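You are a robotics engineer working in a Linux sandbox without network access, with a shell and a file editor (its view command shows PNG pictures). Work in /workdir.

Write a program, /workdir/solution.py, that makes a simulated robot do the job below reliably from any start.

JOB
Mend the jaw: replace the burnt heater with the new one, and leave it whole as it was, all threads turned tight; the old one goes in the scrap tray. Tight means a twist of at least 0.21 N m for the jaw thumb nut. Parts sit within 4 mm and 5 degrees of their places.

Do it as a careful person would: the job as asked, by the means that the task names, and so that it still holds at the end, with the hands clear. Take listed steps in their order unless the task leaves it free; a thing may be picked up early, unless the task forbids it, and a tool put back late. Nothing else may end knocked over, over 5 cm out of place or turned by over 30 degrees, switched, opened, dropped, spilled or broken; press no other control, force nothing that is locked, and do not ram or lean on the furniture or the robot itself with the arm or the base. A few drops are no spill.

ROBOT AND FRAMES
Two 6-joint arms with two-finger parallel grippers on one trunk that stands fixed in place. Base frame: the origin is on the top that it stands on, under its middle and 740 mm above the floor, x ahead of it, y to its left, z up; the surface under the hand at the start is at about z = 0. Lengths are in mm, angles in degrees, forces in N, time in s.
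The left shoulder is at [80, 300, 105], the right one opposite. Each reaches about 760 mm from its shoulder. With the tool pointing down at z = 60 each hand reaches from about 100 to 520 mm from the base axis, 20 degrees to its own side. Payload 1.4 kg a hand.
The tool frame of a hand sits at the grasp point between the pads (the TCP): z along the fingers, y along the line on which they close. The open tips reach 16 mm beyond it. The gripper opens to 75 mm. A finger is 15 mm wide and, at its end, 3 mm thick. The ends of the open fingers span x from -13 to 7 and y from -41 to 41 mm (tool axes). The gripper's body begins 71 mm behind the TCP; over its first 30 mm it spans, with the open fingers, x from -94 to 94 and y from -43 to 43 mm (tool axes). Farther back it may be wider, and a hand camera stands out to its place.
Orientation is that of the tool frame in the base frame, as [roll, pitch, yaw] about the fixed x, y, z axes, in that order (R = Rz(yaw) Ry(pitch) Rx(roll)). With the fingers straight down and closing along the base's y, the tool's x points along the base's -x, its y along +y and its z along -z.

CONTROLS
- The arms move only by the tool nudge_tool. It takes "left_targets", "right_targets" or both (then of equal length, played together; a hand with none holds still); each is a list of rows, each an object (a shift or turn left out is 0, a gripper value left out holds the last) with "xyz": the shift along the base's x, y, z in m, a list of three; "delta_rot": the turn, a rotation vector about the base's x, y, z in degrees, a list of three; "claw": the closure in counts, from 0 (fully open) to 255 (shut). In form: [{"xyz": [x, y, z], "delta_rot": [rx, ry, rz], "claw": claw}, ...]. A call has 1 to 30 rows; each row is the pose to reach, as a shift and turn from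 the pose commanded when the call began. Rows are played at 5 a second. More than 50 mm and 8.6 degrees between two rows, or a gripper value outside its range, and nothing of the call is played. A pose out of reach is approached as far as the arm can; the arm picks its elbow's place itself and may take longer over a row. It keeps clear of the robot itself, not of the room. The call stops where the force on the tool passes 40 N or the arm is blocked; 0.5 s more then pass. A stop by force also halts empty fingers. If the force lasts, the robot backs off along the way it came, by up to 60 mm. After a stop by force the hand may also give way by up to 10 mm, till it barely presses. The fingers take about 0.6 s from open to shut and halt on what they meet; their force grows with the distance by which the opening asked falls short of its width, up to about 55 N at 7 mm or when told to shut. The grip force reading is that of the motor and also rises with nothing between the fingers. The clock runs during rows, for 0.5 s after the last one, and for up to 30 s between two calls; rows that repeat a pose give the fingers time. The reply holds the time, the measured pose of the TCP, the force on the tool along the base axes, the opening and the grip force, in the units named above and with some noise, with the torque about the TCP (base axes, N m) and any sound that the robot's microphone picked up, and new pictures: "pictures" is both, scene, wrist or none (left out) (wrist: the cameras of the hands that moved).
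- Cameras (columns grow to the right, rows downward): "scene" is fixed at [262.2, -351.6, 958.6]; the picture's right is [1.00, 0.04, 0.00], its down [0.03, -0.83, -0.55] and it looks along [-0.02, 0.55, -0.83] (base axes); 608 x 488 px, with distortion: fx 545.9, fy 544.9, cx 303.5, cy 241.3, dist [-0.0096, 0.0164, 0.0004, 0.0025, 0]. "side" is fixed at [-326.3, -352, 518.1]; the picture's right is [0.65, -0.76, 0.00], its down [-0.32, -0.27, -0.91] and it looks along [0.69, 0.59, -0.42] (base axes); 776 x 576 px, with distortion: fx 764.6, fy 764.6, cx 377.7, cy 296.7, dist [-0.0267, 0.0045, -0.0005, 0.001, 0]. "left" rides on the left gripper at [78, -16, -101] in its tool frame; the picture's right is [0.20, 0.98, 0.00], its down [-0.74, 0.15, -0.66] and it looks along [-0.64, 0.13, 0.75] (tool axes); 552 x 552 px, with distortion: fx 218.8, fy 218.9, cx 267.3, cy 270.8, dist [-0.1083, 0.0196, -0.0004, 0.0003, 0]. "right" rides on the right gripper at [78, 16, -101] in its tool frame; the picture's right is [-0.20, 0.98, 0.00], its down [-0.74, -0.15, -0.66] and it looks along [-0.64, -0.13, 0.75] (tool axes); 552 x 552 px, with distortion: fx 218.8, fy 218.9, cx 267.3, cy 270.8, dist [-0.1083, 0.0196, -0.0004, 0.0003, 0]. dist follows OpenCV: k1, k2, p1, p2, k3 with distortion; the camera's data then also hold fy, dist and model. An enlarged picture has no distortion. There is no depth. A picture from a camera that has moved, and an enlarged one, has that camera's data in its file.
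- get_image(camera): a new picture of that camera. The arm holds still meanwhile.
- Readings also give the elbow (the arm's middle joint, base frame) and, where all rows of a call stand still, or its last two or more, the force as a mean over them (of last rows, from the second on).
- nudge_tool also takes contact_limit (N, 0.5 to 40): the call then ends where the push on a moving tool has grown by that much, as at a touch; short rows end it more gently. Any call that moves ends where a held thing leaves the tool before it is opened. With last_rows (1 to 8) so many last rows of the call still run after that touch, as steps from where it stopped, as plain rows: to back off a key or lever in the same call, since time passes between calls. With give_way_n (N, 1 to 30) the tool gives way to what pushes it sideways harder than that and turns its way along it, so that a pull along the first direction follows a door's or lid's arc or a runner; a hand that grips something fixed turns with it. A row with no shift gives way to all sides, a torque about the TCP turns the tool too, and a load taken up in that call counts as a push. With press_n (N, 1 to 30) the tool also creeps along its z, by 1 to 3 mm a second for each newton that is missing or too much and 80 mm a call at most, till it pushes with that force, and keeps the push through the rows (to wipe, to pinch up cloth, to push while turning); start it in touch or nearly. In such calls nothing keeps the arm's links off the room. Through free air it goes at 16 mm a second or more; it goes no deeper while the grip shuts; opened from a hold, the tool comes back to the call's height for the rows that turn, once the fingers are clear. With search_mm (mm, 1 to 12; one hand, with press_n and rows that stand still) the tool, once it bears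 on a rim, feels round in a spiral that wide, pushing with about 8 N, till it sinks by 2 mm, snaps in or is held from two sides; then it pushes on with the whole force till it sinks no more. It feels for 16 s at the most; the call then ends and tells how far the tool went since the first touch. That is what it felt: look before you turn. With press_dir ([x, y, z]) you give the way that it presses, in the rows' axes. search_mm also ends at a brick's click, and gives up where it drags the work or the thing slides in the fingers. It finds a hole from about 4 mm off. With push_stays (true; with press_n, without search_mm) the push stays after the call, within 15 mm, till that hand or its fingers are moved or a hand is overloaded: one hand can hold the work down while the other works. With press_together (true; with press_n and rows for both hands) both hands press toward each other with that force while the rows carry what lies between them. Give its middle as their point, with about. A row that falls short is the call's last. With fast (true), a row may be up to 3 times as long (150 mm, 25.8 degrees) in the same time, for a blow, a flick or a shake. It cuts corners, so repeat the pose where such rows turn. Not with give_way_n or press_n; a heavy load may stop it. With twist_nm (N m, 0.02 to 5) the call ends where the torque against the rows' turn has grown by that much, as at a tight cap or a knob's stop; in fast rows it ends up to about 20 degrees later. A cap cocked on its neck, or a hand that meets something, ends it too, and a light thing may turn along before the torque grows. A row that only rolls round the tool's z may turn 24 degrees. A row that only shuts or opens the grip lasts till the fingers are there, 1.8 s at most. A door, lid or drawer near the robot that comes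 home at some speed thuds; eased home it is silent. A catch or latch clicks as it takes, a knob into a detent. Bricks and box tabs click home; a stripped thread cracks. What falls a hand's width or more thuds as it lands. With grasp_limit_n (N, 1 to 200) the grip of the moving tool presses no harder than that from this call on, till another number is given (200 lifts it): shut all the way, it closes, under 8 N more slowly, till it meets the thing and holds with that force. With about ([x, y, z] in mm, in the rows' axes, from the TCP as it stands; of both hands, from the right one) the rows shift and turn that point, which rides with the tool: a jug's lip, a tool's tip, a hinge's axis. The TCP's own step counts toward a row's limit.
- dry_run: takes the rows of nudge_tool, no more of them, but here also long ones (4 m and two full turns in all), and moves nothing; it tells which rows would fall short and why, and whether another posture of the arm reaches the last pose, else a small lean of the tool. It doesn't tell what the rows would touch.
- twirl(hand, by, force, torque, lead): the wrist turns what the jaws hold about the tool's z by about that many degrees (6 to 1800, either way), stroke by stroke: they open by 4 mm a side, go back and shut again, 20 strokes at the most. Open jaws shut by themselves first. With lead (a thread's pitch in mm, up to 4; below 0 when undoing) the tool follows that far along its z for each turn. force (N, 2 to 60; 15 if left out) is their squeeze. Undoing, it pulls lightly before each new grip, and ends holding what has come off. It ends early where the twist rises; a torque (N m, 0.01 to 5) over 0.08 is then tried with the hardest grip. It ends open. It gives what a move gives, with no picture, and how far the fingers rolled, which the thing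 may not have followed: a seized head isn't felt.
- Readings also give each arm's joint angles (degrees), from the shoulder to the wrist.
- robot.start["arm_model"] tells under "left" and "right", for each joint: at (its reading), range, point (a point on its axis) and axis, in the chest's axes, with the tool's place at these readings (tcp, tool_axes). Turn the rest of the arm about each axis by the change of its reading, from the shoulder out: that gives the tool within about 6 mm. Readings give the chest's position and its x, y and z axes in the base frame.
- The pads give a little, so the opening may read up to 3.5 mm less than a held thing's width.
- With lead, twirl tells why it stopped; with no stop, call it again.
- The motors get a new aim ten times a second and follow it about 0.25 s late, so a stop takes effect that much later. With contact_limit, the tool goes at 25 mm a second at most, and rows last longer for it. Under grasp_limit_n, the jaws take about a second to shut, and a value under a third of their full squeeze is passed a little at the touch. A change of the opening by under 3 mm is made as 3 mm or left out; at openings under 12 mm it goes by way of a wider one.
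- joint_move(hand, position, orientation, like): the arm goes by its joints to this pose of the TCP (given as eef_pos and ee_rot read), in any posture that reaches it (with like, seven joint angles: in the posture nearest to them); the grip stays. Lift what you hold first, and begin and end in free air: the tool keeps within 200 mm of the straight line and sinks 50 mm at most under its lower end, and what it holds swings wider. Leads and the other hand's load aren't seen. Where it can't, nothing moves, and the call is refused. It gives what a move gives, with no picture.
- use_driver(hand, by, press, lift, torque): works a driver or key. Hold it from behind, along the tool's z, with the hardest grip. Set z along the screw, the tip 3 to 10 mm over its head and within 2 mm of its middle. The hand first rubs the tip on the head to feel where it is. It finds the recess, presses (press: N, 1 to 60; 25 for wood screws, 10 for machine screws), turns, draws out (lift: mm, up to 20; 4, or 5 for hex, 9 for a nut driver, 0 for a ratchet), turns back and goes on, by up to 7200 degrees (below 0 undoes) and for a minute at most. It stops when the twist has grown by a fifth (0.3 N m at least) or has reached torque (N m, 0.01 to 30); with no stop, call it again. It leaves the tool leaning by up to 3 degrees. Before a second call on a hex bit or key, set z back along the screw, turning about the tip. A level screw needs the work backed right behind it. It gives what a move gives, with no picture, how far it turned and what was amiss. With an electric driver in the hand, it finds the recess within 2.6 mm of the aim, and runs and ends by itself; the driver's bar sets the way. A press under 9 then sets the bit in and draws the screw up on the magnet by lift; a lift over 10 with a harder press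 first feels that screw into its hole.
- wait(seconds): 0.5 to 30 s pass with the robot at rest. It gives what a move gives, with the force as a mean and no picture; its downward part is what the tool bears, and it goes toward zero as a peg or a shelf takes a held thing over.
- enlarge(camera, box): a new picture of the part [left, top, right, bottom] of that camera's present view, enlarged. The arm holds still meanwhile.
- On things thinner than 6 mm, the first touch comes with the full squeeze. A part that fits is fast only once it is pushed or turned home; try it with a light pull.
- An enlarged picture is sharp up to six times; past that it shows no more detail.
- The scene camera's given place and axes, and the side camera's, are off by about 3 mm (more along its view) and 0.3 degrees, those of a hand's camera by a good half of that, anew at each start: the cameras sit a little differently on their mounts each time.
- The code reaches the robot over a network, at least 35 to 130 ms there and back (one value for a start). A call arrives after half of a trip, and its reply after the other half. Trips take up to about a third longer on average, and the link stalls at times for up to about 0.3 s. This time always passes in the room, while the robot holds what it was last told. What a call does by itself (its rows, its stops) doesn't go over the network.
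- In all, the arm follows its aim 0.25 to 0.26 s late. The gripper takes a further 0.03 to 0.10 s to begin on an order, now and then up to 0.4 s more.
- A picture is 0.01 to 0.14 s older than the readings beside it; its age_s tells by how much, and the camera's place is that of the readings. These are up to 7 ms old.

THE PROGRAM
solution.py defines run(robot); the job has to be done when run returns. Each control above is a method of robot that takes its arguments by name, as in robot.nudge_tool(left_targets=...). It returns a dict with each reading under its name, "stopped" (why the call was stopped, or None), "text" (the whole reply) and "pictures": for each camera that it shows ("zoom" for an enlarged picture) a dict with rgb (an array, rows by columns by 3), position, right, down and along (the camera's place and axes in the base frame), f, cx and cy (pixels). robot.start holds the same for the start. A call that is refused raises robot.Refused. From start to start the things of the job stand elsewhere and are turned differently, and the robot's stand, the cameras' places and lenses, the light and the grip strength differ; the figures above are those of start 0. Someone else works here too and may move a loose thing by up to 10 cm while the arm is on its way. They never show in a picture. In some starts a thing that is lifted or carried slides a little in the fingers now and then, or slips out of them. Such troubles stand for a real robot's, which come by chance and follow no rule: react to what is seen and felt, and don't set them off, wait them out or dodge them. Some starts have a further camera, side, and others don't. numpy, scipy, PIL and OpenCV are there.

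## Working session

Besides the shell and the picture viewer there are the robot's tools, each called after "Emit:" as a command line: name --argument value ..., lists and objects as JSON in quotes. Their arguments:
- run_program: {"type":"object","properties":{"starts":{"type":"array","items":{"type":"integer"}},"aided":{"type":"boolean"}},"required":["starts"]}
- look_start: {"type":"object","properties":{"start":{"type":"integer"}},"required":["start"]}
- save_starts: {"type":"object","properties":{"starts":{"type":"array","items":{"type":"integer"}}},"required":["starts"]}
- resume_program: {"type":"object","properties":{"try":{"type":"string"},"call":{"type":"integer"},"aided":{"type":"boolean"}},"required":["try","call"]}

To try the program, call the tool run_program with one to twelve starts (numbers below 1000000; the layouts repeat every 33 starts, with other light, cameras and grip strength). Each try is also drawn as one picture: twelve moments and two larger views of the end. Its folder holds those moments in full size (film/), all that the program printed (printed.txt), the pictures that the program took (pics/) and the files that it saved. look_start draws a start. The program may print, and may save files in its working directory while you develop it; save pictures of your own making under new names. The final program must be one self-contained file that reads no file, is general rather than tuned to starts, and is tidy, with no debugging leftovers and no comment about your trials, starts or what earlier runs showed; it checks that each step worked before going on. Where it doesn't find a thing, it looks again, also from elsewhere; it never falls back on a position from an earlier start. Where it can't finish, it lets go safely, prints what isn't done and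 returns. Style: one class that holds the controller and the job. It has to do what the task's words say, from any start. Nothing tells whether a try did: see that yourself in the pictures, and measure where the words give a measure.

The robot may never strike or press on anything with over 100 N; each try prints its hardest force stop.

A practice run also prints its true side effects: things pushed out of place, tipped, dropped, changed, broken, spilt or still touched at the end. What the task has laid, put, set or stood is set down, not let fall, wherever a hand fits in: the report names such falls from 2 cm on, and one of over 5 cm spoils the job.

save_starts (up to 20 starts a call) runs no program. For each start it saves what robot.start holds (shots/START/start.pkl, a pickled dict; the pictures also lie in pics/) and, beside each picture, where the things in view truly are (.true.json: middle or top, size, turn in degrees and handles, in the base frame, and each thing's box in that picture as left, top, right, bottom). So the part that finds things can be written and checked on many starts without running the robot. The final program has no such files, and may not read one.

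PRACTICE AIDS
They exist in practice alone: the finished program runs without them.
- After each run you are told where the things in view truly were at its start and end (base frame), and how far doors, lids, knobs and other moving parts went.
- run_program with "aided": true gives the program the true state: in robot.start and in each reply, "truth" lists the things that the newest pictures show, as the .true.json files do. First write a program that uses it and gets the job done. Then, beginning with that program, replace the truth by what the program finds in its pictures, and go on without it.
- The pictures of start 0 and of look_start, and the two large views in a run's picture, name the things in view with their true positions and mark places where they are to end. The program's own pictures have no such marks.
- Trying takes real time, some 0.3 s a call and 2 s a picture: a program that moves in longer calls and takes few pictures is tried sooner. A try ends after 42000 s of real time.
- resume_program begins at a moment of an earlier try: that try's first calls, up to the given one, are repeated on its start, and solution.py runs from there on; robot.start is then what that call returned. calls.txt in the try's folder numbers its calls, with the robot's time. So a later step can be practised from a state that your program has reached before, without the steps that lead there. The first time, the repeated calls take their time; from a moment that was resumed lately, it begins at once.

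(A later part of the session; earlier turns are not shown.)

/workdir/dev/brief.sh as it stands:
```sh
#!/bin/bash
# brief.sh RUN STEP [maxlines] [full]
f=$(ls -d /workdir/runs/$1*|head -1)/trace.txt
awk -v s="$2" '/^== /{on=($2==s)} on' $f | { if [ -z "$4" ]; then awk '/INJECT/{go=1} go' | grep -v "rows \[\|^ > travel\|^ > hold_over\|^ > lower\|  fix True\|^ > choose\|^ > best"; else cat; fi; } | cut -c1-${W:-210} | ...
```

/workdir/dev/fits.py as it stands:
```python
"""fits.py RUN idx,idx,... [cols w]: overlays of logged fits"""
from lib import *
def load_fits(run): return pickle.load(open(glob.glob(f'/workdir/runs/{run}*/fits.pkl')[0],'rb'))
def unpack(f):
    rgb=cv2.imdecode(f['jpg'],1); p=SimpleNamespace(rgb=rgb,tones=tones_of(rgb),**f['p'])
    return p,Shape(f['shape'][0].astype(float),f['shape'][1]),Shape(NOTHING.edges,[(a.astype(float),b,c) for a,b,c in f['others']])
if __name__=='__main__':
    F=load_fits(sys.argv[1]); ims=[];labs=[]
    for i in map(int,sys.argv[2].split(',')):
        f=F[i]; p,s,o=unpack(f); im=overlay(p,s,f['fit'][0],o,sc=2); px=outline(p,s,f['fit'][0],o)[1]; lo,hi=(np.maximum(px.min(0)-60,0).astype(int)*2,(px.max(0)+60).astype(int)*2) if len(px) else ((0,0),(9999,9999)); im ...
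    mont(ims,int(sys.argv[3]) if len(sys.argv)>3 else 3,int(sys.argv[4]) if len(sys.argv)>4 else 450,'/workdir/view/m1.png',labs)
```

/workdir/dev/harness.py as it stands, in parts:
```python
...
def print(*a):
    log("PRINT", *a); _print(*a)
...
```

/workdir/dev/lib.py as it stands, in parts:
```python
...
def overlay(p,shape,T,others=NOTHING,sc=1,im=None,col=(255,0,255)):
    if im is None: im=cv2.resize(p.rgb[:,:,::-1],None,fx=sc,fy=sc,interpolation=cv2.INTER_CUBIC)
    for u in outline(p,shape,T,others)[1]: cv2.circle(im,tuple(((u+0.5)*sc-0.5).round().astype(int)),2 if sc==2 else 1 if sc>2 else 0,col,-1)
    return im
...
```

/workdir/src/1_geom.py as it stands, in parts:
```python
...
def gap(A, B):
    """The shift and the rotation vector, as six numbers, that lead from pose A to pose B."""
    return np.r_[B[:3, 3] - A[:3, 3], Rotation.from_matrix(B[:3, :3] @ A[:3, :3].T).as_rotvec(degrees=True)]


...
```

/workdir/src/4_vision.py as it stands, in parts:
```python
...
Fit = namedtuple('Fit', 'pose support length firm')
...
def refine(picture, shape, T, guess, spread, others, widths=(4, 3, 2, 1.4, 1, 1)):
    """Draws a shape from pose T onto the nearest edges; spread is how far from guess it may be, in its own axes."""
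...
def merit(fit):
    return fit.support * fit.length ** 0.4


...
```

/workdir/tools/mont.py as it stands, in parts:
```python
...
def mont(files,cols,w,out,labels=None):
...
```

```bash
cd /workdir/dev && cat > t_opt.py <<'EOF'
from fits import *
for run,i in (('027_start33',188),('027_start29',122)):
    f=load_fits(run)[i]; p,s,o=unpack(f)
    a=refine(p,s,f['guess'],f['guess'],f['spread'],o,(2.5,1.6,1,1)); b=Fit(*f['fit'])
    print(run,'from guess',round(a.support,2),round(merit(a),2),gap(f['guess'],a.pose),'chosen',round(b.support,2),round(merit(b),2),gap(f['guess'],b.pose),f['spread'])
F=load_fits('027_start33'); print([(i,round(F[i]['fit'][1],2)) for i in range(0,15)]); print([(i,round(F[i]['fit'][1],2)) for i in range(49,60)])
ims=[];labs=[]
for run,i in (('027_start33',188),('027_start29',122),('027_start33',0),('027_start33',8),('027_start33',49),('027_start33',78)):
    f=load_fits(run)[i]; p,s,o=unpack(f); ims.append(overlay(p,s,f['fit'][0],o,sc=2)); labs.append(f"{run} {i} {f['fit'][1]:.2f}")
mont(ims,3,560,'/workdir/view/m1.png',labs)
EOF
python t_opt.py | sed 's/np.float64//g'; W=120 ../dev/brief.sh 027_start33 0 400 full | grep -A4 "picture scene 2$\|picture side 7\|picture left 49\|picture left 72"
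```

```text
027_start33 from guess 0.82 9.55 [-0.08 -0.36  0.08 -0.07 -0.03 -0.06] chosen 0.79 9.68 [ 3.65  2.83  0.56 -0.29 -0.02 -0.03] [6. 6. 6. 2. 2. 2.]
027_start29 from guess 0.63 6.55 [-0.28  0.56  2.89 -0.08 -0.07  0.02] chosen 0.67 7.12 [ 3.37 -3.    2.87 -0.08 -0.08 -0.08] [8.   8.   4.   0.23 0.23 5.  ]
[(0, 0.71), (1, 0.8), (2, 0.06), (3, 0.06), (4, 0.04), (5, 0.04), (6, 0.08), (7, 0.08), (8, 0.33), (9, 0.31), (10, 0.06), (11, 0.06), (12, 0.06), (13, 0.06), (14, 0.74)]
[(49, 0.53), (50, 0.51), (51, 0.36), (52, 0.44), (53, 0.13), (54, 0.18), (55, 0.17), (56, 0.19), (57, 0.35), (58, 0.12), (59, 0.6)]
   picture scene 2
    scan 0.69 J[372. 217.  49.] yaw 42 slant 0 fit# 0 1.8s
     cand False fit 1 sup 0.80 len 171 like 1.00 shows 0.08 J[357. 210.  49.] yaw -135 slant 0
    scan 0.40 J[312. 218.  49.] yaw 102 slant 0 fit# 2 5.0s
    scan 0.26 J[231. 186.  49.] yaw 108 slant 0 fit# 4 8.8s
--
   picture side 7
    scan 0.62 J[368. 226.  49.] yaw 48 slant 0 fit# 8 4.2s
    scan 0.32 J[318. 207.  49.] yaw -90 slant 0 fit# 10 8.8s
    scan 0.31 J[302. 143.  49.] yaw 6 slant 0 fit# 12 13.6s
    scan 0.24 J[371. 183.  49.] yaw 174 slant 0 fit# 14 17.4s
--
   picture left 49
    scan 0.61 J[  8. -31.  59.] yaw 180 slant 0 fit# 49 2.4s
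    scan 0.52 J[ 62. -31.  84.] yaw -72 slant 0 fit# 53 5.5s
    scan 0.49 J[-16. -58.  21.] yaw 180 slant 0 fit# 57 8.1s
    scan 0.48 J[242. -14.  21.] yaw -0 slant 0 fit# 59 10.3s
--
   picture left 72
    scan 0.45 J[-65.  54.  27.] yaw 54 slant 0 fit# 78 1.1s
    scan 0.42 J[-96.  21.  27.] yaw 114 slant 0 fit# 82 4.6s
    scan 0.41 J[-49. -14.  84.] yaw -168 slant 0 fit# 86 7.8s
    scan 0.35 J[-26.  66.  21.] yaw 18 slant 0 fit# 90 10.5s
```

View /workdir/view/m1.png

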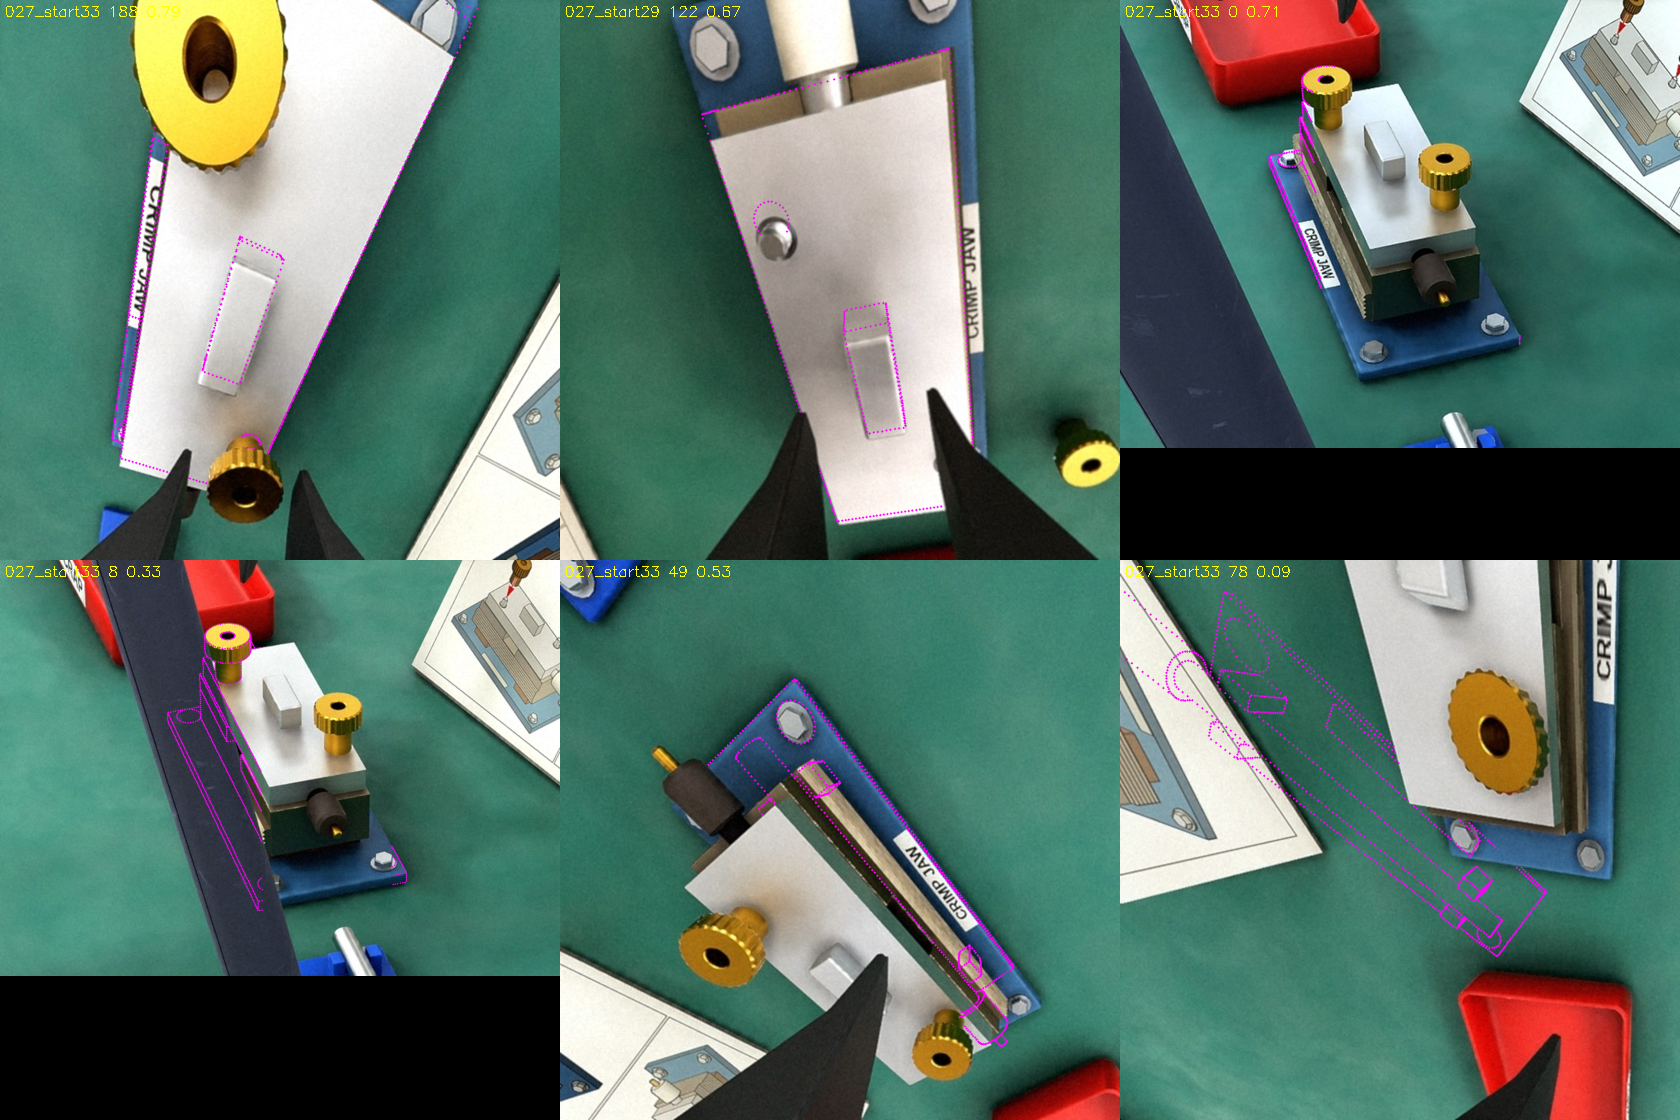

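```bash
cd /workdir && wc -l src/*.py && cat src/1_geom.py src/2_shapes.py src/3_things.py
```

```text
  101 src/1_geom.py
  132 src/2_shapes.py
  129 src/3_things.py
  247 src/4_vision.py
   76 src/5_arm.py
  731 src/6_job.py
 1416 total
"""Replaces the burnt heater of a crimp jaw, with the arm that stands nearest to it.

Things are found by their colours and then measured by fitting their edges to enlarged pictures. The jaw is
bolted down and serves as the landmark from which the error of the arm's readings is learnt.
Poses are 4 x 4 matrices in the base frame; lengths are in mm and angles in degrees.
"""
import contextlib
import itertools
import math
from collections import namedtuple
from functools import reduce
from operator import itemgetter
from types import SimpleNamespace

import cv2
import numpy as np
from scipy.ndimage import maximum_filter1d
from scipy.spatial import ConvexHull
from scipy.spatial.transform import Rotation

# ------------------------------------------------------------------------------------------------ poses

UP = np.array([0.0, 0.0, 1.0])


def pose(xyz=(0, 0, 0), turn=(0, 0, 0)):
    """The pose with this origin, turned by this rotation vector."""
    out = np.eye(4)
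    out[:3, :3] = cv2.Rodrigues(np.radians(np.asarray(turn, float)))[0]
    out[:3, 3] = xyz
    return out


def framed(origin, axes):
    """The pose with this origin and these x, y and z axes."""
    return pose(origin, Rotation.from_matrix(np.transpose(axes)).as_rotvec(degrees=True))


def inv(T):
    out = np.eye(4)
    out[:3, :3] = T[:3, :3].T
    out[:3, 3] = -T[:3, :3].T @ T[:3, 3]
    return out


def apply(T, points):
    return np.asarray(points, float) @ T[:3, :3].T + T[:3, 3]


def raised(T, by):
    return pose(by * UP) @ T


def backed(T, by):
    """A hand's pose drawn back upward, as steeply as it can without its pads moving sideways."""
    way = UP - T[2, 1] * T[:3, 1]
    return pose(by * way / norm(way)) @ T


def gap(A, B):
    """The shift and the rotation vector, as six numbers, that lead from pose A to pose B."""
    return np.r_[B[:3, 3] - A[:3, 3], Rotation.from_matrix(B[:3, :3] @ A[:3, :3].T).as_rotvec(degrees=True)]


def stepped(T, step):
    """The pose that this shift and rotation vector lead to."""
    out = pose(turn=step[3:]) @ T
    out[:3, 3] = T[:3, 3] + step[:3]
    return out


def norm(v):
    return float(np.linalg.norm(v))


def wrap(angle):
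    return (angle + 180) % 360 - 180


def bearing(v):
    return math.degrees(math.atan2(v[1], v[0]))


def slant(a, b=UP):
    """The angle between two unit vectors."""
    return math.degrees(math.acos(np.clip(np.dot(a, b), -1, 1)))


def levelled(T, z=0):
    return pose((*T[:2, 3], z), (bearing(T[:, 1]) - 90) * UP)


def cheapest(options, further):
    """Of these pairs of a cost and an option, the best one once a further cost is added; else inf and None."""
    best = math.inf, None
    for cost, option in sorted(options, key=itemgetter(0)):
        if cost < best[0]:
            best = min(best, (cost + further(option), option), key=itemgetter(0))
    return best


# ------------------------------------------------------------------------------------------------ shapes

# A row of edges holds a point, the edge's direction, the two faces that meet there, whether they meet in a crease,
# how much the edge counts and the length that the point stands for. A solid is convex: its planes and a ball round it.
Shape = namedtuple('Shape', 'edges solids')
NOTHING = Shape(np.zeros((0, 15)), [])


def union(*shapes):
    return Shape(np.vstack([shape.edges for shape in (NOTHING, *shapes)]), sum((shape.solids for shape in shapes), []))


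def placed(shape, T):
    rows, back = shape.edges.copy(), inv(T)
    rows[:, :3] = apply(T, rows[:, :3])
    rows[:, 3:12] = (rows[:, 3:12].reshape(-1, 3) @ T[:3, :3].T).reshape(-1, 9)
    return Shape(rows, [(planes @ back, apply(T, middle), size) for planes, middle, size in shape.solids])


def edges_of(shape):
    """The edges that count, without the solids."""
    return Shape(shape.edges[shape.edges[:, 13] > 0], [])


def edge(a, b, face1, face2, crease, weight):
    length = norm(b - a)
    count = int(length / (1.5 if weight else 8) + 0.77) or 1
    points = a + np.outer((np.arange(count) + 0.5) / count, b - a)
    common = np.r_[(b - a) / length, face1, face2, crease, weight, length / count]
    return Shape(np.hstack([points, np.tile(common, (count, 1))]), [])


def solid(corners):
    middle = corners.mean(axis=0)
    planes = np.unique(ConvexHull(corners).equations.round(4), axis=0)
    return Shape(NOTHING.edges, [(planes, middle, np.linalg.norm(corners - middle, axis=1).max())])


def circle(centre, radius, count=28):
    angles = np.arange(count) * 2 * math.pi / count
    return np.asarray(centre, float) + radius * 1.004 * np.c_[np.cos(angles), np.sin(angles)]


def rectangle(x, y):
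    return np.array([(x[0], y[0]), (x[1], y[0]), (x[1], y[1]), (x[0], y[1])], float)


def rounded(half, radius):
    """A rectangle about the origin with round corners."""
    arc = circle((0, 0), radius, 16)
    return np.array([arc[(4 * k + i) % 16] + np.multiply(signs, np.subtract(half, radius))
                     for k, signs in enumerate(((1, 1), (-1, 1), (-1, -1), (1, -1))) for i in range(5)])


def prism(section, axis, ends, weight=1.0, rims=(1, 1), creases=True):
    """A convex, anticlockwise section drawn out along an axis."""
    frame = np.roll(np.eye(3), -(axis + 1), axis=0)
    rings = [np.c_[section, np.full(len(section), end)] @ frame for end in ends]
    sides = np.cross(np.roll(rings[0], -1, axis=0) - rings[0], frame[2])
    sides /= np.linalg.norm(sides, axis=1)[:, None]
    parts = [solid(np.vstack(rings))]
    for i in range(len(section)):
        parts.append(edge(rings[0][i], rings[1][i], sides[i - 1], sides[i], creases, weight))
        parts += [edge(ring[i - 1], ring[i], sides[i - 1], sign * frame[2], True, weight * rim)
                  for ring, sign, rim in zip(rings, (-1, 1), rims)]
    return union(*parts)


def box(x, y, z, **how):
    return prism(rectangle(x, y), 2, z, **how)


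def rod(centre, radius, axis, ends, **how):
    return prism(circle(centre, radius), axis, ends, creases=False, **how)


def taper(near, far, weight):
    """The solid between two four-cornered sections; only its outline shows."""
    sides = np.cross(np.roll(far, -1, axis=0) - near, far - np.roll(near, -1, axis=0))
    outward = np.sign((sides * (near - (near + far).mean(axis=0) / 2)).sum(1))
    sides *= (outward / np.linalg.norm(sides, axis=1))[:, None]
    return union(solid(np.vstack([near, far])),
                 *(edge(near[i], far[i], sides[i - 1], sides[i], False, weight) for i in range(4)))


def mark(outline, z, weight=1.0, facing=UP):
    """An outline drawn on a level face."""
    corners = np.c_[outline, np.full(len(outline), z)]
    return union(*(edge(a, b, facing, facing, True, weight) for a, b in zip(corners, np.roll(corners, 1, axis=0))))


def free_run(shape, points, ends):
    """How far each point gets on the straight way to its end before it is in the shape; inf if it never is."""
    run = np.full(len(points), np.inf)
    distance = np.linalg.norm(ends - points, axis=1)
    rays = (ends - points) / distance[:, None]
    for planes, middle, size in shape.solids:
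        aside = ((middle - points) ** 2).sum(1) - ((middle - points) * rays).sum(1) ** 2
        near = np.flatnonzero(aside < size ** 2)
        rate = rays[near] @ planes[:, :3].T + 1e-12
        reach = -(points[near] @ planes[:, :3].T + planes[:, 3] + 0.05) / rate
        enter = np.where(rate < 0, reach, 0).max(axis=1)
        hit = enter < np.minimum(np.where(rate > 0, reach, np.inf).min(axis=1), distance[near])
        run[near] = np.minimum(run[near], np.where(hit, enter, np.inf))
    return run


def hidden_by(shape, points, eye):
    """Which of these points lie in or behind the shape, seen from the eye."""
    return free_run(shape, points, eye) < np.inf


def middle_of(shape):
    return shape.edges[:, :3].mean(axis=0)


def grounded(shape, turn):
    """The pose in which a shape, turned so, touches the table with its middle over the origin."""
    T = pose(turn=turn)
    return pose((*-apply(T, middle_of(shape))[:2], -apply(T, shape.edges[:, :3])[:, 2].min())) @ T


def clearance(first, second, enough=40):
    """About how far two shapes are apart, up to enough; below zero they overlap."""
    for one, other in ((first, second), (second, first)):
        points = one.edges[::3, :3]
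        for planes, middle, size in other.solids:
            near = points[((points - middle) ** 2).sum(1) < (size + max(enough, 0)) ** 2]
            enough = (near @ planes[:, :3].T + planes[:, 3]).max(axis=1).min(initial=enough)
    return enough


# ------------------------------------------------------------------------------------------------ the things

PAD = np.array([0.0, 0.0, 9.0])  # the place between the finger tips that takes hold of a thing, in the tool's axes
STUDS = {'first nut': (45, 20), 'second nut': (-45, -20)}
GROOVE_Z, BAR_Z, NUT_Z, STUD_TOP = 49.3, 50, 64, 73
PITCH = 1.25


def finger(side):
    levels = ((13.7, -4.7, 0, 2.5), (-1.7, -18.6, 0, 5.3), (-14.8, -30.2, 0.9, 7.8), (-52.3, -64.2, 3.2, 23.9),
              (-72, -70, 4, 25))
    sections = [np.array([(x, side * y, z) for x, y in rectangle((back, 6.6), (inner, outer))])
                for z, back, inner, outer in levels]
    return union(*map(taper, sections, sections[1:], (1, 1, 1, 0)))


FINGERS = {side: finger(side) for side in (-1, 1)}
WRIST = union(box((-94, 14), (-55, 55), (-100, -68), weight=0), box((-110, 5), (-45, 45), (-220, -100), weight=0))
CAMERA = box((60, 105), (-35, 35), (-135, -88), weight=0)


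def hand_shape(opening):
    """The fingers and the wrist, in the tool's axes."""
    return union(WRIST, *(placed(shape, pose((0, side * opening / 2, 0))) for side, shape in FINGERS.items()))


def hand_pose(point, yaw, lean=0):
    """The hand with its pads at this point, facing that way, its fingers pointing down or leaning ahead."""
    return pose(point, yaw * UP) @ pose(turn=(0, 180 - lean, 0)) @ pose(-PAD)


def centred(T):
    """A part's pose in the tool's axes, once the flat pads have drawn it to their middle and squared it up."""
    y, z = np.array([0, math.copysign(1, T[1, 1]), 0]), T[:3, 2] * (1, 0, 1)
    return framed(T[:3, 3] * (1, 0, 1), [np.cross(y, z) / norm(z), y, z / norm(z)])


def lattice(xs, ys, z):
    return np.stack(np.meshgrid(xs, ys, float(z), indexing='ij'), axis=-1).reshape(-1, 3)


def spots(colour, xs, ys, z):
    return colour, lattice(xs, ys, z)


def ring(colour, outline, z):
    return colour, np.c_[outline, np.full(len(outline), z)]


def ground(outline):
    return [ring('table', outline, 0)]


# A kind of thing has its shape, patches of colour that tell it from others, a border round it where the table
# shows, and the ways in which it may lie on the table. One that may lean on others has feet, and tilts to be tried.
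# Where less than the share faint of its outline is seen, it is not there.
Kind = namedtuple('Kind', 'shape patches border ways feet tilts faint',
                  defaults=[(pose(), pose(turn=180 * UP)), np.zeros((1, 3)), [(0, 0, 0)], 0.44])

JAW = Kind(
    union(box((-99.9, 99.9), (-44.9, 44.9), (0, 6.9), rims=(0.3, 1)),
          *(mark(circle((x, y), 7.5), 9.25) for x in (-89, 89) for y in (-34, 34)),
          mark(rectangle((-30.2, 30.2), (-45, -35.5)), 8),
          box((-74.9, 74.9), (-30, 30), (16, 38.2), rims=(1, 0)),
          box((-74.9, 74.9), (-34.1, -30), (17, 38.7), weight=0.4),
          *(edges_of(box(xs, (-30, 30), (38.2, 49.3), rims=(0.2, 1))) for xs in ((-74.9, -15.1), (15.1, 74.9))),
          *(box(xs, ys, (38.2, 49.3), weight=0) for xs in ((-74.9, -15.1), (15.1, 74.9))
            for ys in ((-30, -6.7), (6.7, 30))), box((-74.9, -57.5), (-30, 30), (38.2, 49.3), weight=0),
          *(box(xs, (-7, 7), (38.2, 42.7), weight=0) for xs in ((-58, -15.1), (15.1, 74.9))),
          *(rod(stud, 3.85, 2, (49.3, STUD_TOP), rims=(0.3, 0.5)) for stud in STUDS.values())),
    [spots('blue', (-90, 90), (-18, 0, 18), 7), spots('blue', (-65, -45, 45, 65), (-40, 40), 7)],
    ground(rounded((114, 59), 45)))

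BAR = Kind(
    union(box((-70, 70), (-29, 29), (0, 14)), box((-17.5, 17.5), (-6.2, 6.2), (14, 29), weight=0.3),
          *(mark(circle(stud, 4.6), 14, weight=0.5) for stud in STUDS.values())),
    [spots('pale', (-60, -30, 0, 30, 60), (-20, 0, 20), 14)], ground(rounded((84, 44), 25)), [pose()],
    lattice(np.linspace(-68, 68, 18), np.linspace(-27, 27, 8), 0),
    lattice(sorted(range(-36, 37, 12), key=abs), sorted(range(-48, 49, 12), key=abs), 0), 0.5)

NUT_SHAPE = union(rod((0, 0), 13.7, 2, (19, 29.5)), rod((0, 0), 7.75, 2, (0, 19)),
                  mark(circle((0, 0), 4.25), 29.5), mark(circle((0, 0), 4.25), 0, facing=-UP))
ON_SIDE, TOPPLING = 72.6, 108  # a nut's tilt when it lies on its side, and one from which it falls on its side
NUT = Kind(NUT_SHAPE, [ring('brass', circle((0, 0), 8, 10), 25)], ground(circle((0, 0), 30, 12)),
           [pose(), grounded(NUT_SHAPE, (0, 180, 0)),
            *(pose(turn=yaw * UP) @ grounded(NUT_SHAPE, (0, ON_SIDE, 0)) for yaw in range(0, 360, 24))])

HEATER = union(rod((0, 0), 6.05, 0, (-56.3, 76.6)), rod((0, 0), 9.4, 0, (76.6, 96.7)), rod((0, 0), 2.2, 0, (96.7, 106)))
LYING = (ground(rounded((100, 20), 15) + (25, 0)), [pose(turn=yaw * UP) @ pose((-20, 0, 7)) for yaw in (0, 180)],
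         lattice(range(-76, 77, 4), (0,), 0), lattice((0,), sorted(range(-36, 37, 6), key=abs), 0), 0.33)
OLD_HEATER = Kind(HEATER, [spots('dark', range(-50, 95, 10), (0,), 0)], *LYING)
NEW_HEATER = Kind(HEATER, [spots('pale', range(-50, 75, 20), (0,), 3), spots('pale', (83, 92), (-4, 4), 5)], *LYING)

REST = Kind(
    union(box((-73.7, 73.7), (-27.3, 27.3), (0, 5), rims=(0.3, 1)),
          mark(circle((63.5, -18), 7.06), 7.3), mark(circle((-63.5, 18), 7.06), 7.3),
          mark(rectangle((-34.4, 35), (-25, -13.65)), 5.9),
          *(box(xs, ys, (5, 27.2), weight=0.3) for xs in ((-48.7, -39.1), (49.75, 59))
            for ys in ((-11.3, -4.65), (9.65, 16.3))),
          *(box(xs, (-5, 10), (5, 18.5), weight=0) for xs in ((-48.7, -39.1), (49.75, 59)))),
    [spots('blue', range(-45, 70, 18), (21,), 5), spots('blue', (-67, -55, -43, 45), (-20,), 5),
     spots('pale', (-28, -10, 10, 28), (-19,), 6)], ground(rounded((90, 42), 35)))
ON_REST = pose((-8, 1.5, 25))

TRAY = Kind(
    union(edges_of(prism(rounded((105, 55), 12), 2, (0, 35), creases=False)),
          box((-100, 100), (-50, 50), (0.5, 4), weight=0),
          *(box((-98, 98), ys, (0.5, 34.5), weight=0) for ys in ((-54, -50), (50, 54))),
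          *(box(xs, (-48, 48), (0.5, 34.5), weight=0) for xs in ((-104, -100), (100, 104)))),
    [spots('red', range(-99, 100, 33), (-49, 0, 49), z) for z in (4, 32)], [], faint=0.52)

# the room that is kept clear of behind the leaflet's foot
LEAFLET = Kind(prism(np.array([(0, 0), (300, 0), (300, 265), (95, 265)], float), 0, (-400, 400), weight=0), [], [])

KINDS = {'jaw': JAW, 'bar': BAR, 'first nut': NUT, 'second nut': NUT, 'burnt heater': OLD_HEATER,
         'new heater': NEW_HEATER, 'rest': REST, 'tray': TRAY, 'leaflet': LEAFLET}

CLOSED_JAW = Kind(
    union(JAW.shape, placed(BAR.shape, pose(BAR_Z * UP)), placed(HEATER, pose(GROOVE_Z * UP)),
          *(placed(NUT.shape, pose((*stud, NUT_Z))) for stud in STUDS.values())),
    JAW.patches + [spots('pale', (-60, -20, 20, 60), (-12, 12), NUT_Z)]
    + [ring('brass', circle(stud, 8, 5), NUT_Z + 29) for stud in STUDS.values()], JAW.border)
FULL_REST = REST._replace(shape=union(REST.shape, placed(HEATER, ON_REST)))

# the robot's own trunk and the feet of its arms
TRUNK = union(rod((0, 0), 52, 2, (0, 90), weight=0), rod((0, 0), 28, 2, (90, 400), weight=0),
              *(rod((60, y), 50, 2, (0, 140), weight=0) for y in (-300, 300)))
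```

```bash
cd /workdir && cat src/4_vision.py
```

```text
# ------------------------------------------------------------------------------------------------ pictures

# support is the share of the visible outline that lies on edges in the picture, length how much of it shows,
# and firm the inverse covariance of the shift and turn in the shape's own axes.
Fit = namedtuple('Fit', 'pose support length firm')
CELL = 4  # the mesh, in mm, on which places are tried
LEVELS = range(0, 144, CELL)


def picture_of(data, camera):
    """A picture with its lens and the pose of its camera."""
    rgb = np.ascontiguousarray(data['rgb'][:, :, :3])
    return SimpleNamespace(rgb=rgb, tones=tones_of(rgb), pose=camera, size=np.array(rgb.shape[1::-1]),
                           focal=np.array([data['f'], data.get('fy', data['f'])], float),
                           centre=np.array([data['cx'], data['cy']], float), dist=data.get('dist', (0,) * 5))


def camera_of(data):
    return framed(data['position'], [data[axis] for axis in ('right', 'down', 'along')])


def tones_of(rgb):
    return np.log(cv2.GaussianBlur(rgb.astype(np.float32), (0, 0), 0.7) + 50)


def shrunk(picture, factor):
    size = np.round(picture.size / factor).astype(int)
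    rgb, scale = cv2.resize(picture.rgb, tuple(size), interpolation=cv2.INTER_AREA), size / picture.size
    return SimpleNamespace(rgb=rgb, tones=tones_of(rgb), pose=picture.pose, size=size, focal=picture.focal * scale,
                           centre=(picture.centre + 0.5) * scale - 0.5, dist=picture.dist)


def project(picture, points):
    """The pixels of points in the base frame; what is behind the camera lands far outside."""
    points = apply(inv(picture.pose), points)
    flat = points[..., :2] / np.maximum(points[..., 2:], 1e-3)
    x, y = flat[..., 0], flat[..., 1]
    k1, k2, p1, p2, k3 = picture.dist
    r2 = np.minimum(x * x + y * y, 6)
    skew = np.stack([2 * p1 * x * y + p2 * (r2 + 2 * x * x), p1 * (r2 + 2 * y * y) + 2 * p2 * x * y], axis=-1)
    bent = flat * (1 + r2 * (k1 + r2 * (k2 + r2 * k3)))[..., None] + np.clip(skew, -0.1, 0.1)
    return np.clip(bent * picture.focal + picture.centre, -1e4, 1e4)


def inside(picture, pixels, margin=3):
    return ((pixels > margin) & (pixels < picture.size - 1 - margin)).all(axis=-1)


def sample(image, pixels, border=cv2.BORDER_REPLICATE):
    return cv2.remap(image, pixels.astype(np.float32), None, cv2.INTER_LINEAR, borderMode=border)


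def colours_of(picture):
    """For each named colour a map: 1 where it shows, 0 where it is too dark to tell, else negative."""
    hue, saturation, value = cv2.split(cv2.cvtColor(cv2.GaussianBlur(picture.rgb, (0, 0), 0.6), cv2.COLOR_RGB2HSV))
    dark = value < 45
    shown = {'table': (hue > 55) & (hue < 96) & (saturation > 55) & (value > 30),
             'blue': (hue > 96) & (hue < 128) & (saturation > 90) & (value > 30),
             'red': ((hue < 7) | (hue > 170)) & (saturation > 140) & ~dark,
             'brass': (hue > 7) & (hue < 56) & (saturation > np.where(hue < 33, 145, 190)) & (value > 22),
             'pale': (saturation < 85) & (value > 95),
             'dark': (value < 70) & ((hue < 45) | (hue > 110) | (value < 25))}
    return {name: np.where(mask, 1, np.where(dark, 0, -0.5)).astype(np.float32) for name, mask in shown.items()}


def resting(relief, rim, feet, turns):
    """For a thing turned in one of these ways over each inner cell of a relief: the lowest way, and its height."""
    side = len(relief) - 2 * rim
    heights = np.array([reduce(np.maximum, (relief[i:i + side, j:j + side] - drop for i, j, drop in cells))
                        for cells in (np.round(apply(turn, feet) / (CELL, CELL, 1)).astype(np.int16) + np.int16(
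                            [rim, rim, 0]) for turn in turns)])
    return heights.argmin(axis=0), heights.min(axis=0)


def colours_above(picture, table, names):
    """For each named colour, how it shows at each of the LEVELS over a mesh of points on the table."""
    colours = colours_of(picture)
    layers = [project(picture, table + z * UP).astype(np.float32) for z in LEVELS]
    return {name: np.dstack([sample(cv2.blur(colours[name], (3, 3)), pixels, cv2.BORDER_CONSTANT) for pixels in layers])
            for name in names}


def scan(picture, kind, things, middle, reach, count=4):
    """Where round middle a thing's colours match best, as it would rest on the table or on the things, with scores."""
    patches = [(colour, apply(kind.ways[0], points)) for colour, points in kind.patches + kind.border]
    rim = int(max(np.abs(points[:, :2]).max() for _, points in patches) * 1.5 / CELL) + 1
    line = np.arange(-(reach // CELL) - rim, reach // CELL + rim + 1) * CELL
    table, side = lattice(line + middle[0], line + middle[1], 0), len(line)
    relief = np.maximum(300 - free_run(things, table + 300 * UP, table), 0).reshape(side, side).astype(np.int16)
    table = table.reshape(side, side, 3)
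    shown = colours_above(picture, table, {colour for colour, _ in patches})
    if 'table' in shown:  # next to other things, any colour but the thing's own will do for its border
        crowded = cv2.dilate(np.uint8((relief > 0) & (relief < 70)), np.ones((15, 15))) > 0
        shown['table'][crowded] = np.maximum(shown['table'][crowded], -shown[patches[0][0]][crowded])
    cells = np.mgrid[rim:side - rim, rim:side - rim]
    best, poses = np.full(cells[0].shape, -9.0), np.zeros((*cells[0].shape, 4, 4))
    for yaw in range(0, 360, 6):
        turns = np.array([pose(turn=yaw * UP) @ pose(turn=tilt) for tilt in kind.tilts])
        tilt, height = resting(relief, rim, kind.feet, turns)
        start = (cells[0] * side + cells[1]) * len(LEVELS) + np.minimum(height + CELL // 2, 76) // CELL
        score = np.linalg.norm(kind.tilts, axis=1)[tilt] / -300 - 2 * (height > 76)
        for colour, points in patches:
            offsets = np.round(np.einsum('tij,pj->pti', turns[:, :3, :3], points) / CELL).astype(int)
            for offset in offsets @ (side * len(LEVELS), len(LEVELS), 1):
                score += shown[colour].take(start + offset[tilt]) / (len(points) * len(patches))
        better = score > best
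        best[better], poses[better] = score[better], turns[tilt[better]]
        poses[better, 2, 3] = height[better]
    for _ in range(count):
        i, j = np.unravel_index(best.argmax(), best.shape)
        yield best[i, j], pose(table[i + rim, j + rim]) @ poses[i, j]
        cv2.circle(best, (int(j), int(i)), max(rim // 4, 5), -9, -1)


def likeness(picture, patches, T, others):
    """The share of the patches in view that have their colour, or are too dark to tell."""
    colours, seen = colours_of(picture), []
    for colour, points in patches:
        points = apply(T, points)
        pixels = project(picture, points)
        pixels = pixels[inside(picture, pixels) & ~hidden_by(others, points, picture.pose[:3, 3])].astype(int)
        seen += list(colours[colour][pixels[:, 1], pixels[:, 0]])
    return float(np.mean(np.array(seen) >= 0)) if seen else 1.0


def outline(picture, shape, T, others):
    """The edge points that show: where they are on the shape, their pixels, directions across, and weights."""
    eye, rows = apply(inv(T), picture.pose[:3, 3]), shape.edges
    front1, front2 = (((eye - rows[:, :3]) * rows[:, k:k + 3]).sum(1) > 0 for k in (6, 9))
    rows = rows[((front1 != front2) | (front1 & (rows[:, 12] > 0))) & (rows[:, 13] > 0)]
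    rows = rows[inside(picture, project(picture, apply(T, rows[:, :3])))]
    rows = rows[~hidden_by(others, apply(T, rows[:, :3]), picture.pose[:3, 3])]
    rows = rows[~hidden_by(shape, rows[:, :3], eye)]
    pixels = project(picture, apply(T, rows[:, :3]))
    along = project(picture, apply(T, rows[:, :3] + rows[:, 3:6] * rows[:, 14:])) - pixels
    length = np.linalg.norm(along, axis=1) + 1e-9
    return rows[:, :3], pixels, along[:, ::-1] * (1, -1) / length[:, None], rows[:, 13] * np.minimum(length, 6) / 4


def colour_steps(picture, pixels, across, reach):
    """Offsets and strengths of the steps in colour on short lines across an outline."""
    offsets = np.arange(-reach - 2, reach + 3)
    lines = pixels[:, None] + offsets[None, :, None] * across[:, None]
    profile = sum(sample(picture.tones, lines + k * across[:, None, ::-1] * (1, -1)) for k in (-1.5, 0, 1.5)) / 3
    slope = np.linalg.norm(profile[:, 2:] - profile[:, :-2], axis=2)
    before, here, after = slope[:, :-2], slope[:, 1:-1], slope[:, 2:]
    peak = (here >= before) & (here > after)
    exact = offsets[2:-2] + np.where(peak, 0.5 * (before - after) / np.minimum(before - 2 * here + after, -1e-9), 0)
    return exact, np.where(peak, here ** 2 / (here ** 2 + 0.15 ** 2), 0)


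def ridges_of(picture):
    """For each of eight directions, a blurred map of the edges that face that way."""
    smooth = cv2.GaussianBlur(picture.tones, (0, 0), 0.8)
    dx, dy = (cv2.Sobel(smooth, cv2.CV_32F, *order, scale=0.25) for order in ((1, 0), (0, 1)))
    xx, yy, xy = (dx * dx).sum(2), (dy * dy).sum(2), (dx * dy).sum(2)
    strength = (xx + yy) / (cv2.GaussianBlur(xx + yy, (0, 0), 2.5) * 2 + 0.12 ** 2)
    angle = np.arctan2(2 * xy, xx - yy)
    ridges = np.array([cv2.GaussianBlur(strength * np.exp(4 * (np.cos(angle - k * math.pi / 4) - 1)), (0, 0), 1.6)
                       for k in range(8)])
    return ridges - 0.6 * ridges.mean(axis=0)


def refine(picture, shape, T, guess, spread, others, widths=(4, 3, 2, 1.4, 1, 1)):
    """Draws a shape from pose T onto the nearest edges; spread is how far from guess it may be, in its own axes."""
    middle, spread = pose(middle_of(shape)), np.asarray(spread, float)
    for width in widths:
        points, pixels, across, weight = outline(picture, shape, T, others)
        if len(points) < 8:
            return Fit(T, 0.0, 0.0, np.diag(spread ** -2))
        offset, strength = colour_steps(picture, pixels, across, int(3 * width + 1))
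        nudged = (T @ middle @ pose(*np.split(step, 2)) @ inv(middle) for step in np.eye(6) / 100)
        slopes = np.stack([((project(picture, apply(U, points)) - pixels) * across).sum(1) * 100 for U in nudged], 1)
        away, step, rows = gap(np.eye(4), inv(guess @ middle) @ T @ middle), np.zeros(6), np.arange(len(points))
        for _ in range(6):
            match = strength * np.exp(-0.5 * ((offset - (slopes @ step)[:, None]) / width) ** 2)
            best = match.argmax(axis=1)
            trust = weight * match[rows, best] / (4 * width ** 2)
            firm = slopes.T @ (slopes * trust[:, None]) + np.diag(spread ** -2)
            step = np.linalg.solve(firm, slopes.T @ (trust * offset[rows, best]) - away / spread ** 2)
        T = T @ middle @ pose(*np.split(step, 2)) @ inv(middle)
    return Fit(T, float(weight @ match[rows, best] / weight.sum()), weight.sum(), firm)


def merit(fit):
    return fit.support * fit.length ** 0.4


def fit_shape(picture, shape, guess, slack, spread, others=NOTHING):
    """Slides a shape's outline over the picture by up to slack mm, and refines the best places."""
    eye, middle = picture.pose[:3, 3], apply(guess, middle_of(shape))
    view = (middle - eye) / norm(middle - eye)
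    per_mm = picture.focal[0] / max((middle - eye) @ picture.pose[:3, 2], 30)
    coarse = shrunk(picture, np.clip(slack * per_mm / 16, 1, 3))
    per_mm *= coarse.size[0] / picture.size[0]
    reach = int(slack * per_mm) + 2
    points, _, across, weight = (part[::len(part) // 350 + 1] for part in outline(coarse, shape, guess, others))
    ridges = np.pad(ridges_of(coarse), ((0, 0), (2 * reach,) * 2, (2 * reach,) * 2))
    ways = np.round(np.arctan2(across[:, 1], across[:, 0]) * 8 / math.pi).astype(int) % 8
    places = []
    for turn, depth in itertools.product((0, -3, 3) if slack > 9 else (0,), (0, -0.5, 0.5) if len(points) else ()):
        trial = pose(middle + view * depth * slack, view * turn) @ pose(-middle) @ guess
        corners = np.clip(project(coarse, apply(trial, points)).round().astype(int) + reach,
                          0, coarse.size + 2 * reach - 1)
        score = sum(w * ridges[k, v:v + 2 * reach + 1, u:u + 2 * reach + 1]
                    for (u, v), k, w in zip(corners, ways, weight))
        tops = sorted(np.argwhere(score == cv2.dilate(score, np.ones((7, 7)))), key=lambda top: -score[tuple(top)])
        places += [(score[v, u], pose(picture.pose[:3, :2] @ (u - reach, v - reach) / per_mm) @ trial)
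                   for v, u in tops[:2]]
    starts = [guess] + [trial for _, trial in sorted(places, key=lambda place: -place[0])[:3]]
    fits = [refine(coarse, shape, T, guess, spread, others, (3, 2, 1.4, 1)) for T in starts]
    return max((refine(picture, shape, fit.pose, guess, spread, others, (2.5, 1.6, 1, 1))
                for fit in fits if merit(fit) >= 0.85 * max(map(merit, fits))), key=merit)


def fit_lying(picture, shape, place, ways, slack, spread, others):
    """The best fit of a shape that lies at a place in one of these ways; spread is in the axes of the place."""
    fits = ((fit_shape(picture, placed(shape, way), place, slack, spread, others), way) for way in ways)
    return max((fit._replace(pose=fit.pose @ way) for fit, way in fits), key=merit)


def in_sight(picture, shape, T, others):
    """The share of a shape that is in the picture and not hidden by others."""
    points = apply(T, shape.edges[::4, :3])
    return np.mean(inside(picture, project(picture, points)) & ~hidden_by(others, points, picture.pose[:3, 3]))


def convincing(picture, kind, fit, others, share):
    """Whether a fitted thing has its edges and colours in the picture, and this share of it is in sight."""
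    return (fit.support > kind.faint and in_sight(picture, kind.shape, fit.pose, others) > share
            and likeness(picture, kind.patches, fit.pose, others) > 0.6)


def zoom_box(picture, shape, T, slack):
    """The part of a picture that holds the shape and some room round it, or None if it is out of view."""
    points = apply(T, shape.edges[::4, :3])
    pixels = project(picture, points)
    keep = inside(picture, pixels)
    if keep.mean() < 0.25:
        return None
    per_mm = picture.focal[0] / np.linalg.norm(points[keep] - picture.pose[:3, 3], axis=1)[:, None]
    low, high = (pixels[keep] - slack * per_mm - 4).min(axis=0), (pixels[keep] + slack * per_mm + 4).max(axis=0)
    half = np.minimum(max((high - low).max() / 2, 60 * per_mm.mean(), 45), picture.size / 2)
    middle = np.clip((low + high) / 2, half, picture.size - half)
    return [int(side) for side in (*(middle - half), *(middle + half))]
```

```bash
cd /workdir && cat src/5_arm.py
```

```text
# ------------------------------------------------------------------------------------------------ the arm

# How far off the readings may be: the joints' zeros, their sag, the place and heading of the arm's foot,
# the seat of the hand, and last the play that changes from one pose to the next.
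ERROR_SPREAD = np.r_[[2] * 6, [1.5] * 4, 7, 7, 3, 0.5, [0.6] * 3, [0.25] * 3, [0.6] * 3, [0.2] * 3]


def arm_of(start, hand):
    model, chest = start['arm_model'][hand], framed(start['chest position'], start['chest axes'])
    used = np.flatnonzero(np.linalg.norm(model['axis'], axis=1) > 0.5)
    at, limits, axes, points = (np.array(model[key], float)[used] for key in ('at', 'range', 'axis', 'point'))
    limits[2, 0] = max(limits[2, 0], 28)  # the elbow is never stretched out
    return SimpleNamespace(used=used, at=at, limits=limits, axes=axes @ chest[:3, :3].T, points=apply(chest, points),
                           tool=chest @ framed(model['tcp'], model['tool_axes']))


def reading_of(readings, hand):
    turn = Rotation.from_euler('xyz', readings[f'{hand}_ee_rot'], degrees=True)
    return pose(readings[f'{hand}_eef_pos'], turn.as_rotvec(degrees=True))


def forward(arm, angles):
    """The tool's pose at these joint angles, and its shift and turn for a degree of each joint."""
    T, axes, points = np.eye(4), [], []
    for axis, point, angle in zip(arm.axes, arm.points, angles - arm.at):
        axes.append(T[:3, :3] @ axis)
        points.append(apply(T, point))
        T = T @ pose(point, axis * angle) @ pose(-point)
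    T = T @ arm.tool
    return T, np.vstack([np.radians(np.cross(axes, T[:3, 3] - points)).T, np.transpose(axes)])


def outward(arm, T):
    """The bearing of a pose from the arm's foot."""
    return bearing(T[:3, 3] - arm.points[0])


def heading(arm, T):
    """Which way the hand faces, counted on from straight outward so that the wrist can follow."""
    return outward(arm, T) + wrap(bearing(T[:, 1]) - 90 - outward(arm, T))


def inverse(arm, target):
    """The joint angles for this pose, and how many degrees they keep from their limits (below zero: out of reach)."""
    angles = arm.at.copy()
    swing = outward(arm, target) - outward(arm, arm.tool)
    angles[0] += swing * arm.axes[0, 2]
    angles[5] += (heading(arm, target) - heading(arm, arm.tool) - swing) * arm.axes[5, 2]
    for _ in range(12):
        T, slopes = forward(arm, angles)
        miss = gap(T, target)
        if norm(miss) < 0.3:
            return angles, float(np.minimum(angles - arm.limits[:, 0], arm.limits[:, 1] - angles).min())
        step = np.linalg.solve(slopes.T @ slopes + 1e-3 * np.eye(6), slopes.T @ miss)
        angles = angles + step * min(1, 30 / np.abs(step).max())
    return angles, -90.0


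def error_terms(arm, angles):
    """How each of the unknown errors shifts and turns the true hand away from its reading."""
    T, slopes = forward(arm, angles)
    weight_at = T[:3, :3] @ (-44, 0, -130)
    load = -np.degrees(slopes[2] + np.radians(np.cross(slopes[3:].T, weight_at))[:, 2]) / 300
    swivel = np.r_[np.radians(np.cross(UP, T[:3, 3] - arm.tool[:3, 3])), UP]
    return np.column_stack([slopes, (slopes * load)[:, 1:5], np.eye(6)[:, :3], swivel,
                            np.kron(np.eye(2), T[:3, :3]), np.eye(6)])


def between(arm, start, end, mm, degrees):
    """Poses on the way from start to end, at most so far apart, with the wrist rolling the way that it can."""
    roll = (heading(arm, end) - heading(arm, start)) * UP
    rest = gap(stepped(start, np.r_[0, 0, 0, roll]), end)
    count = math.ceil(max(norm(rest[:3]) / mm, (norm(roll) + norm(rest[3:])) / degrees, 1e-6))
    return [stepped(stepped(start, np.r_[0, 0, 0, roll] * k / count), rest * k / count) for k in range(1, count + 1)]
```

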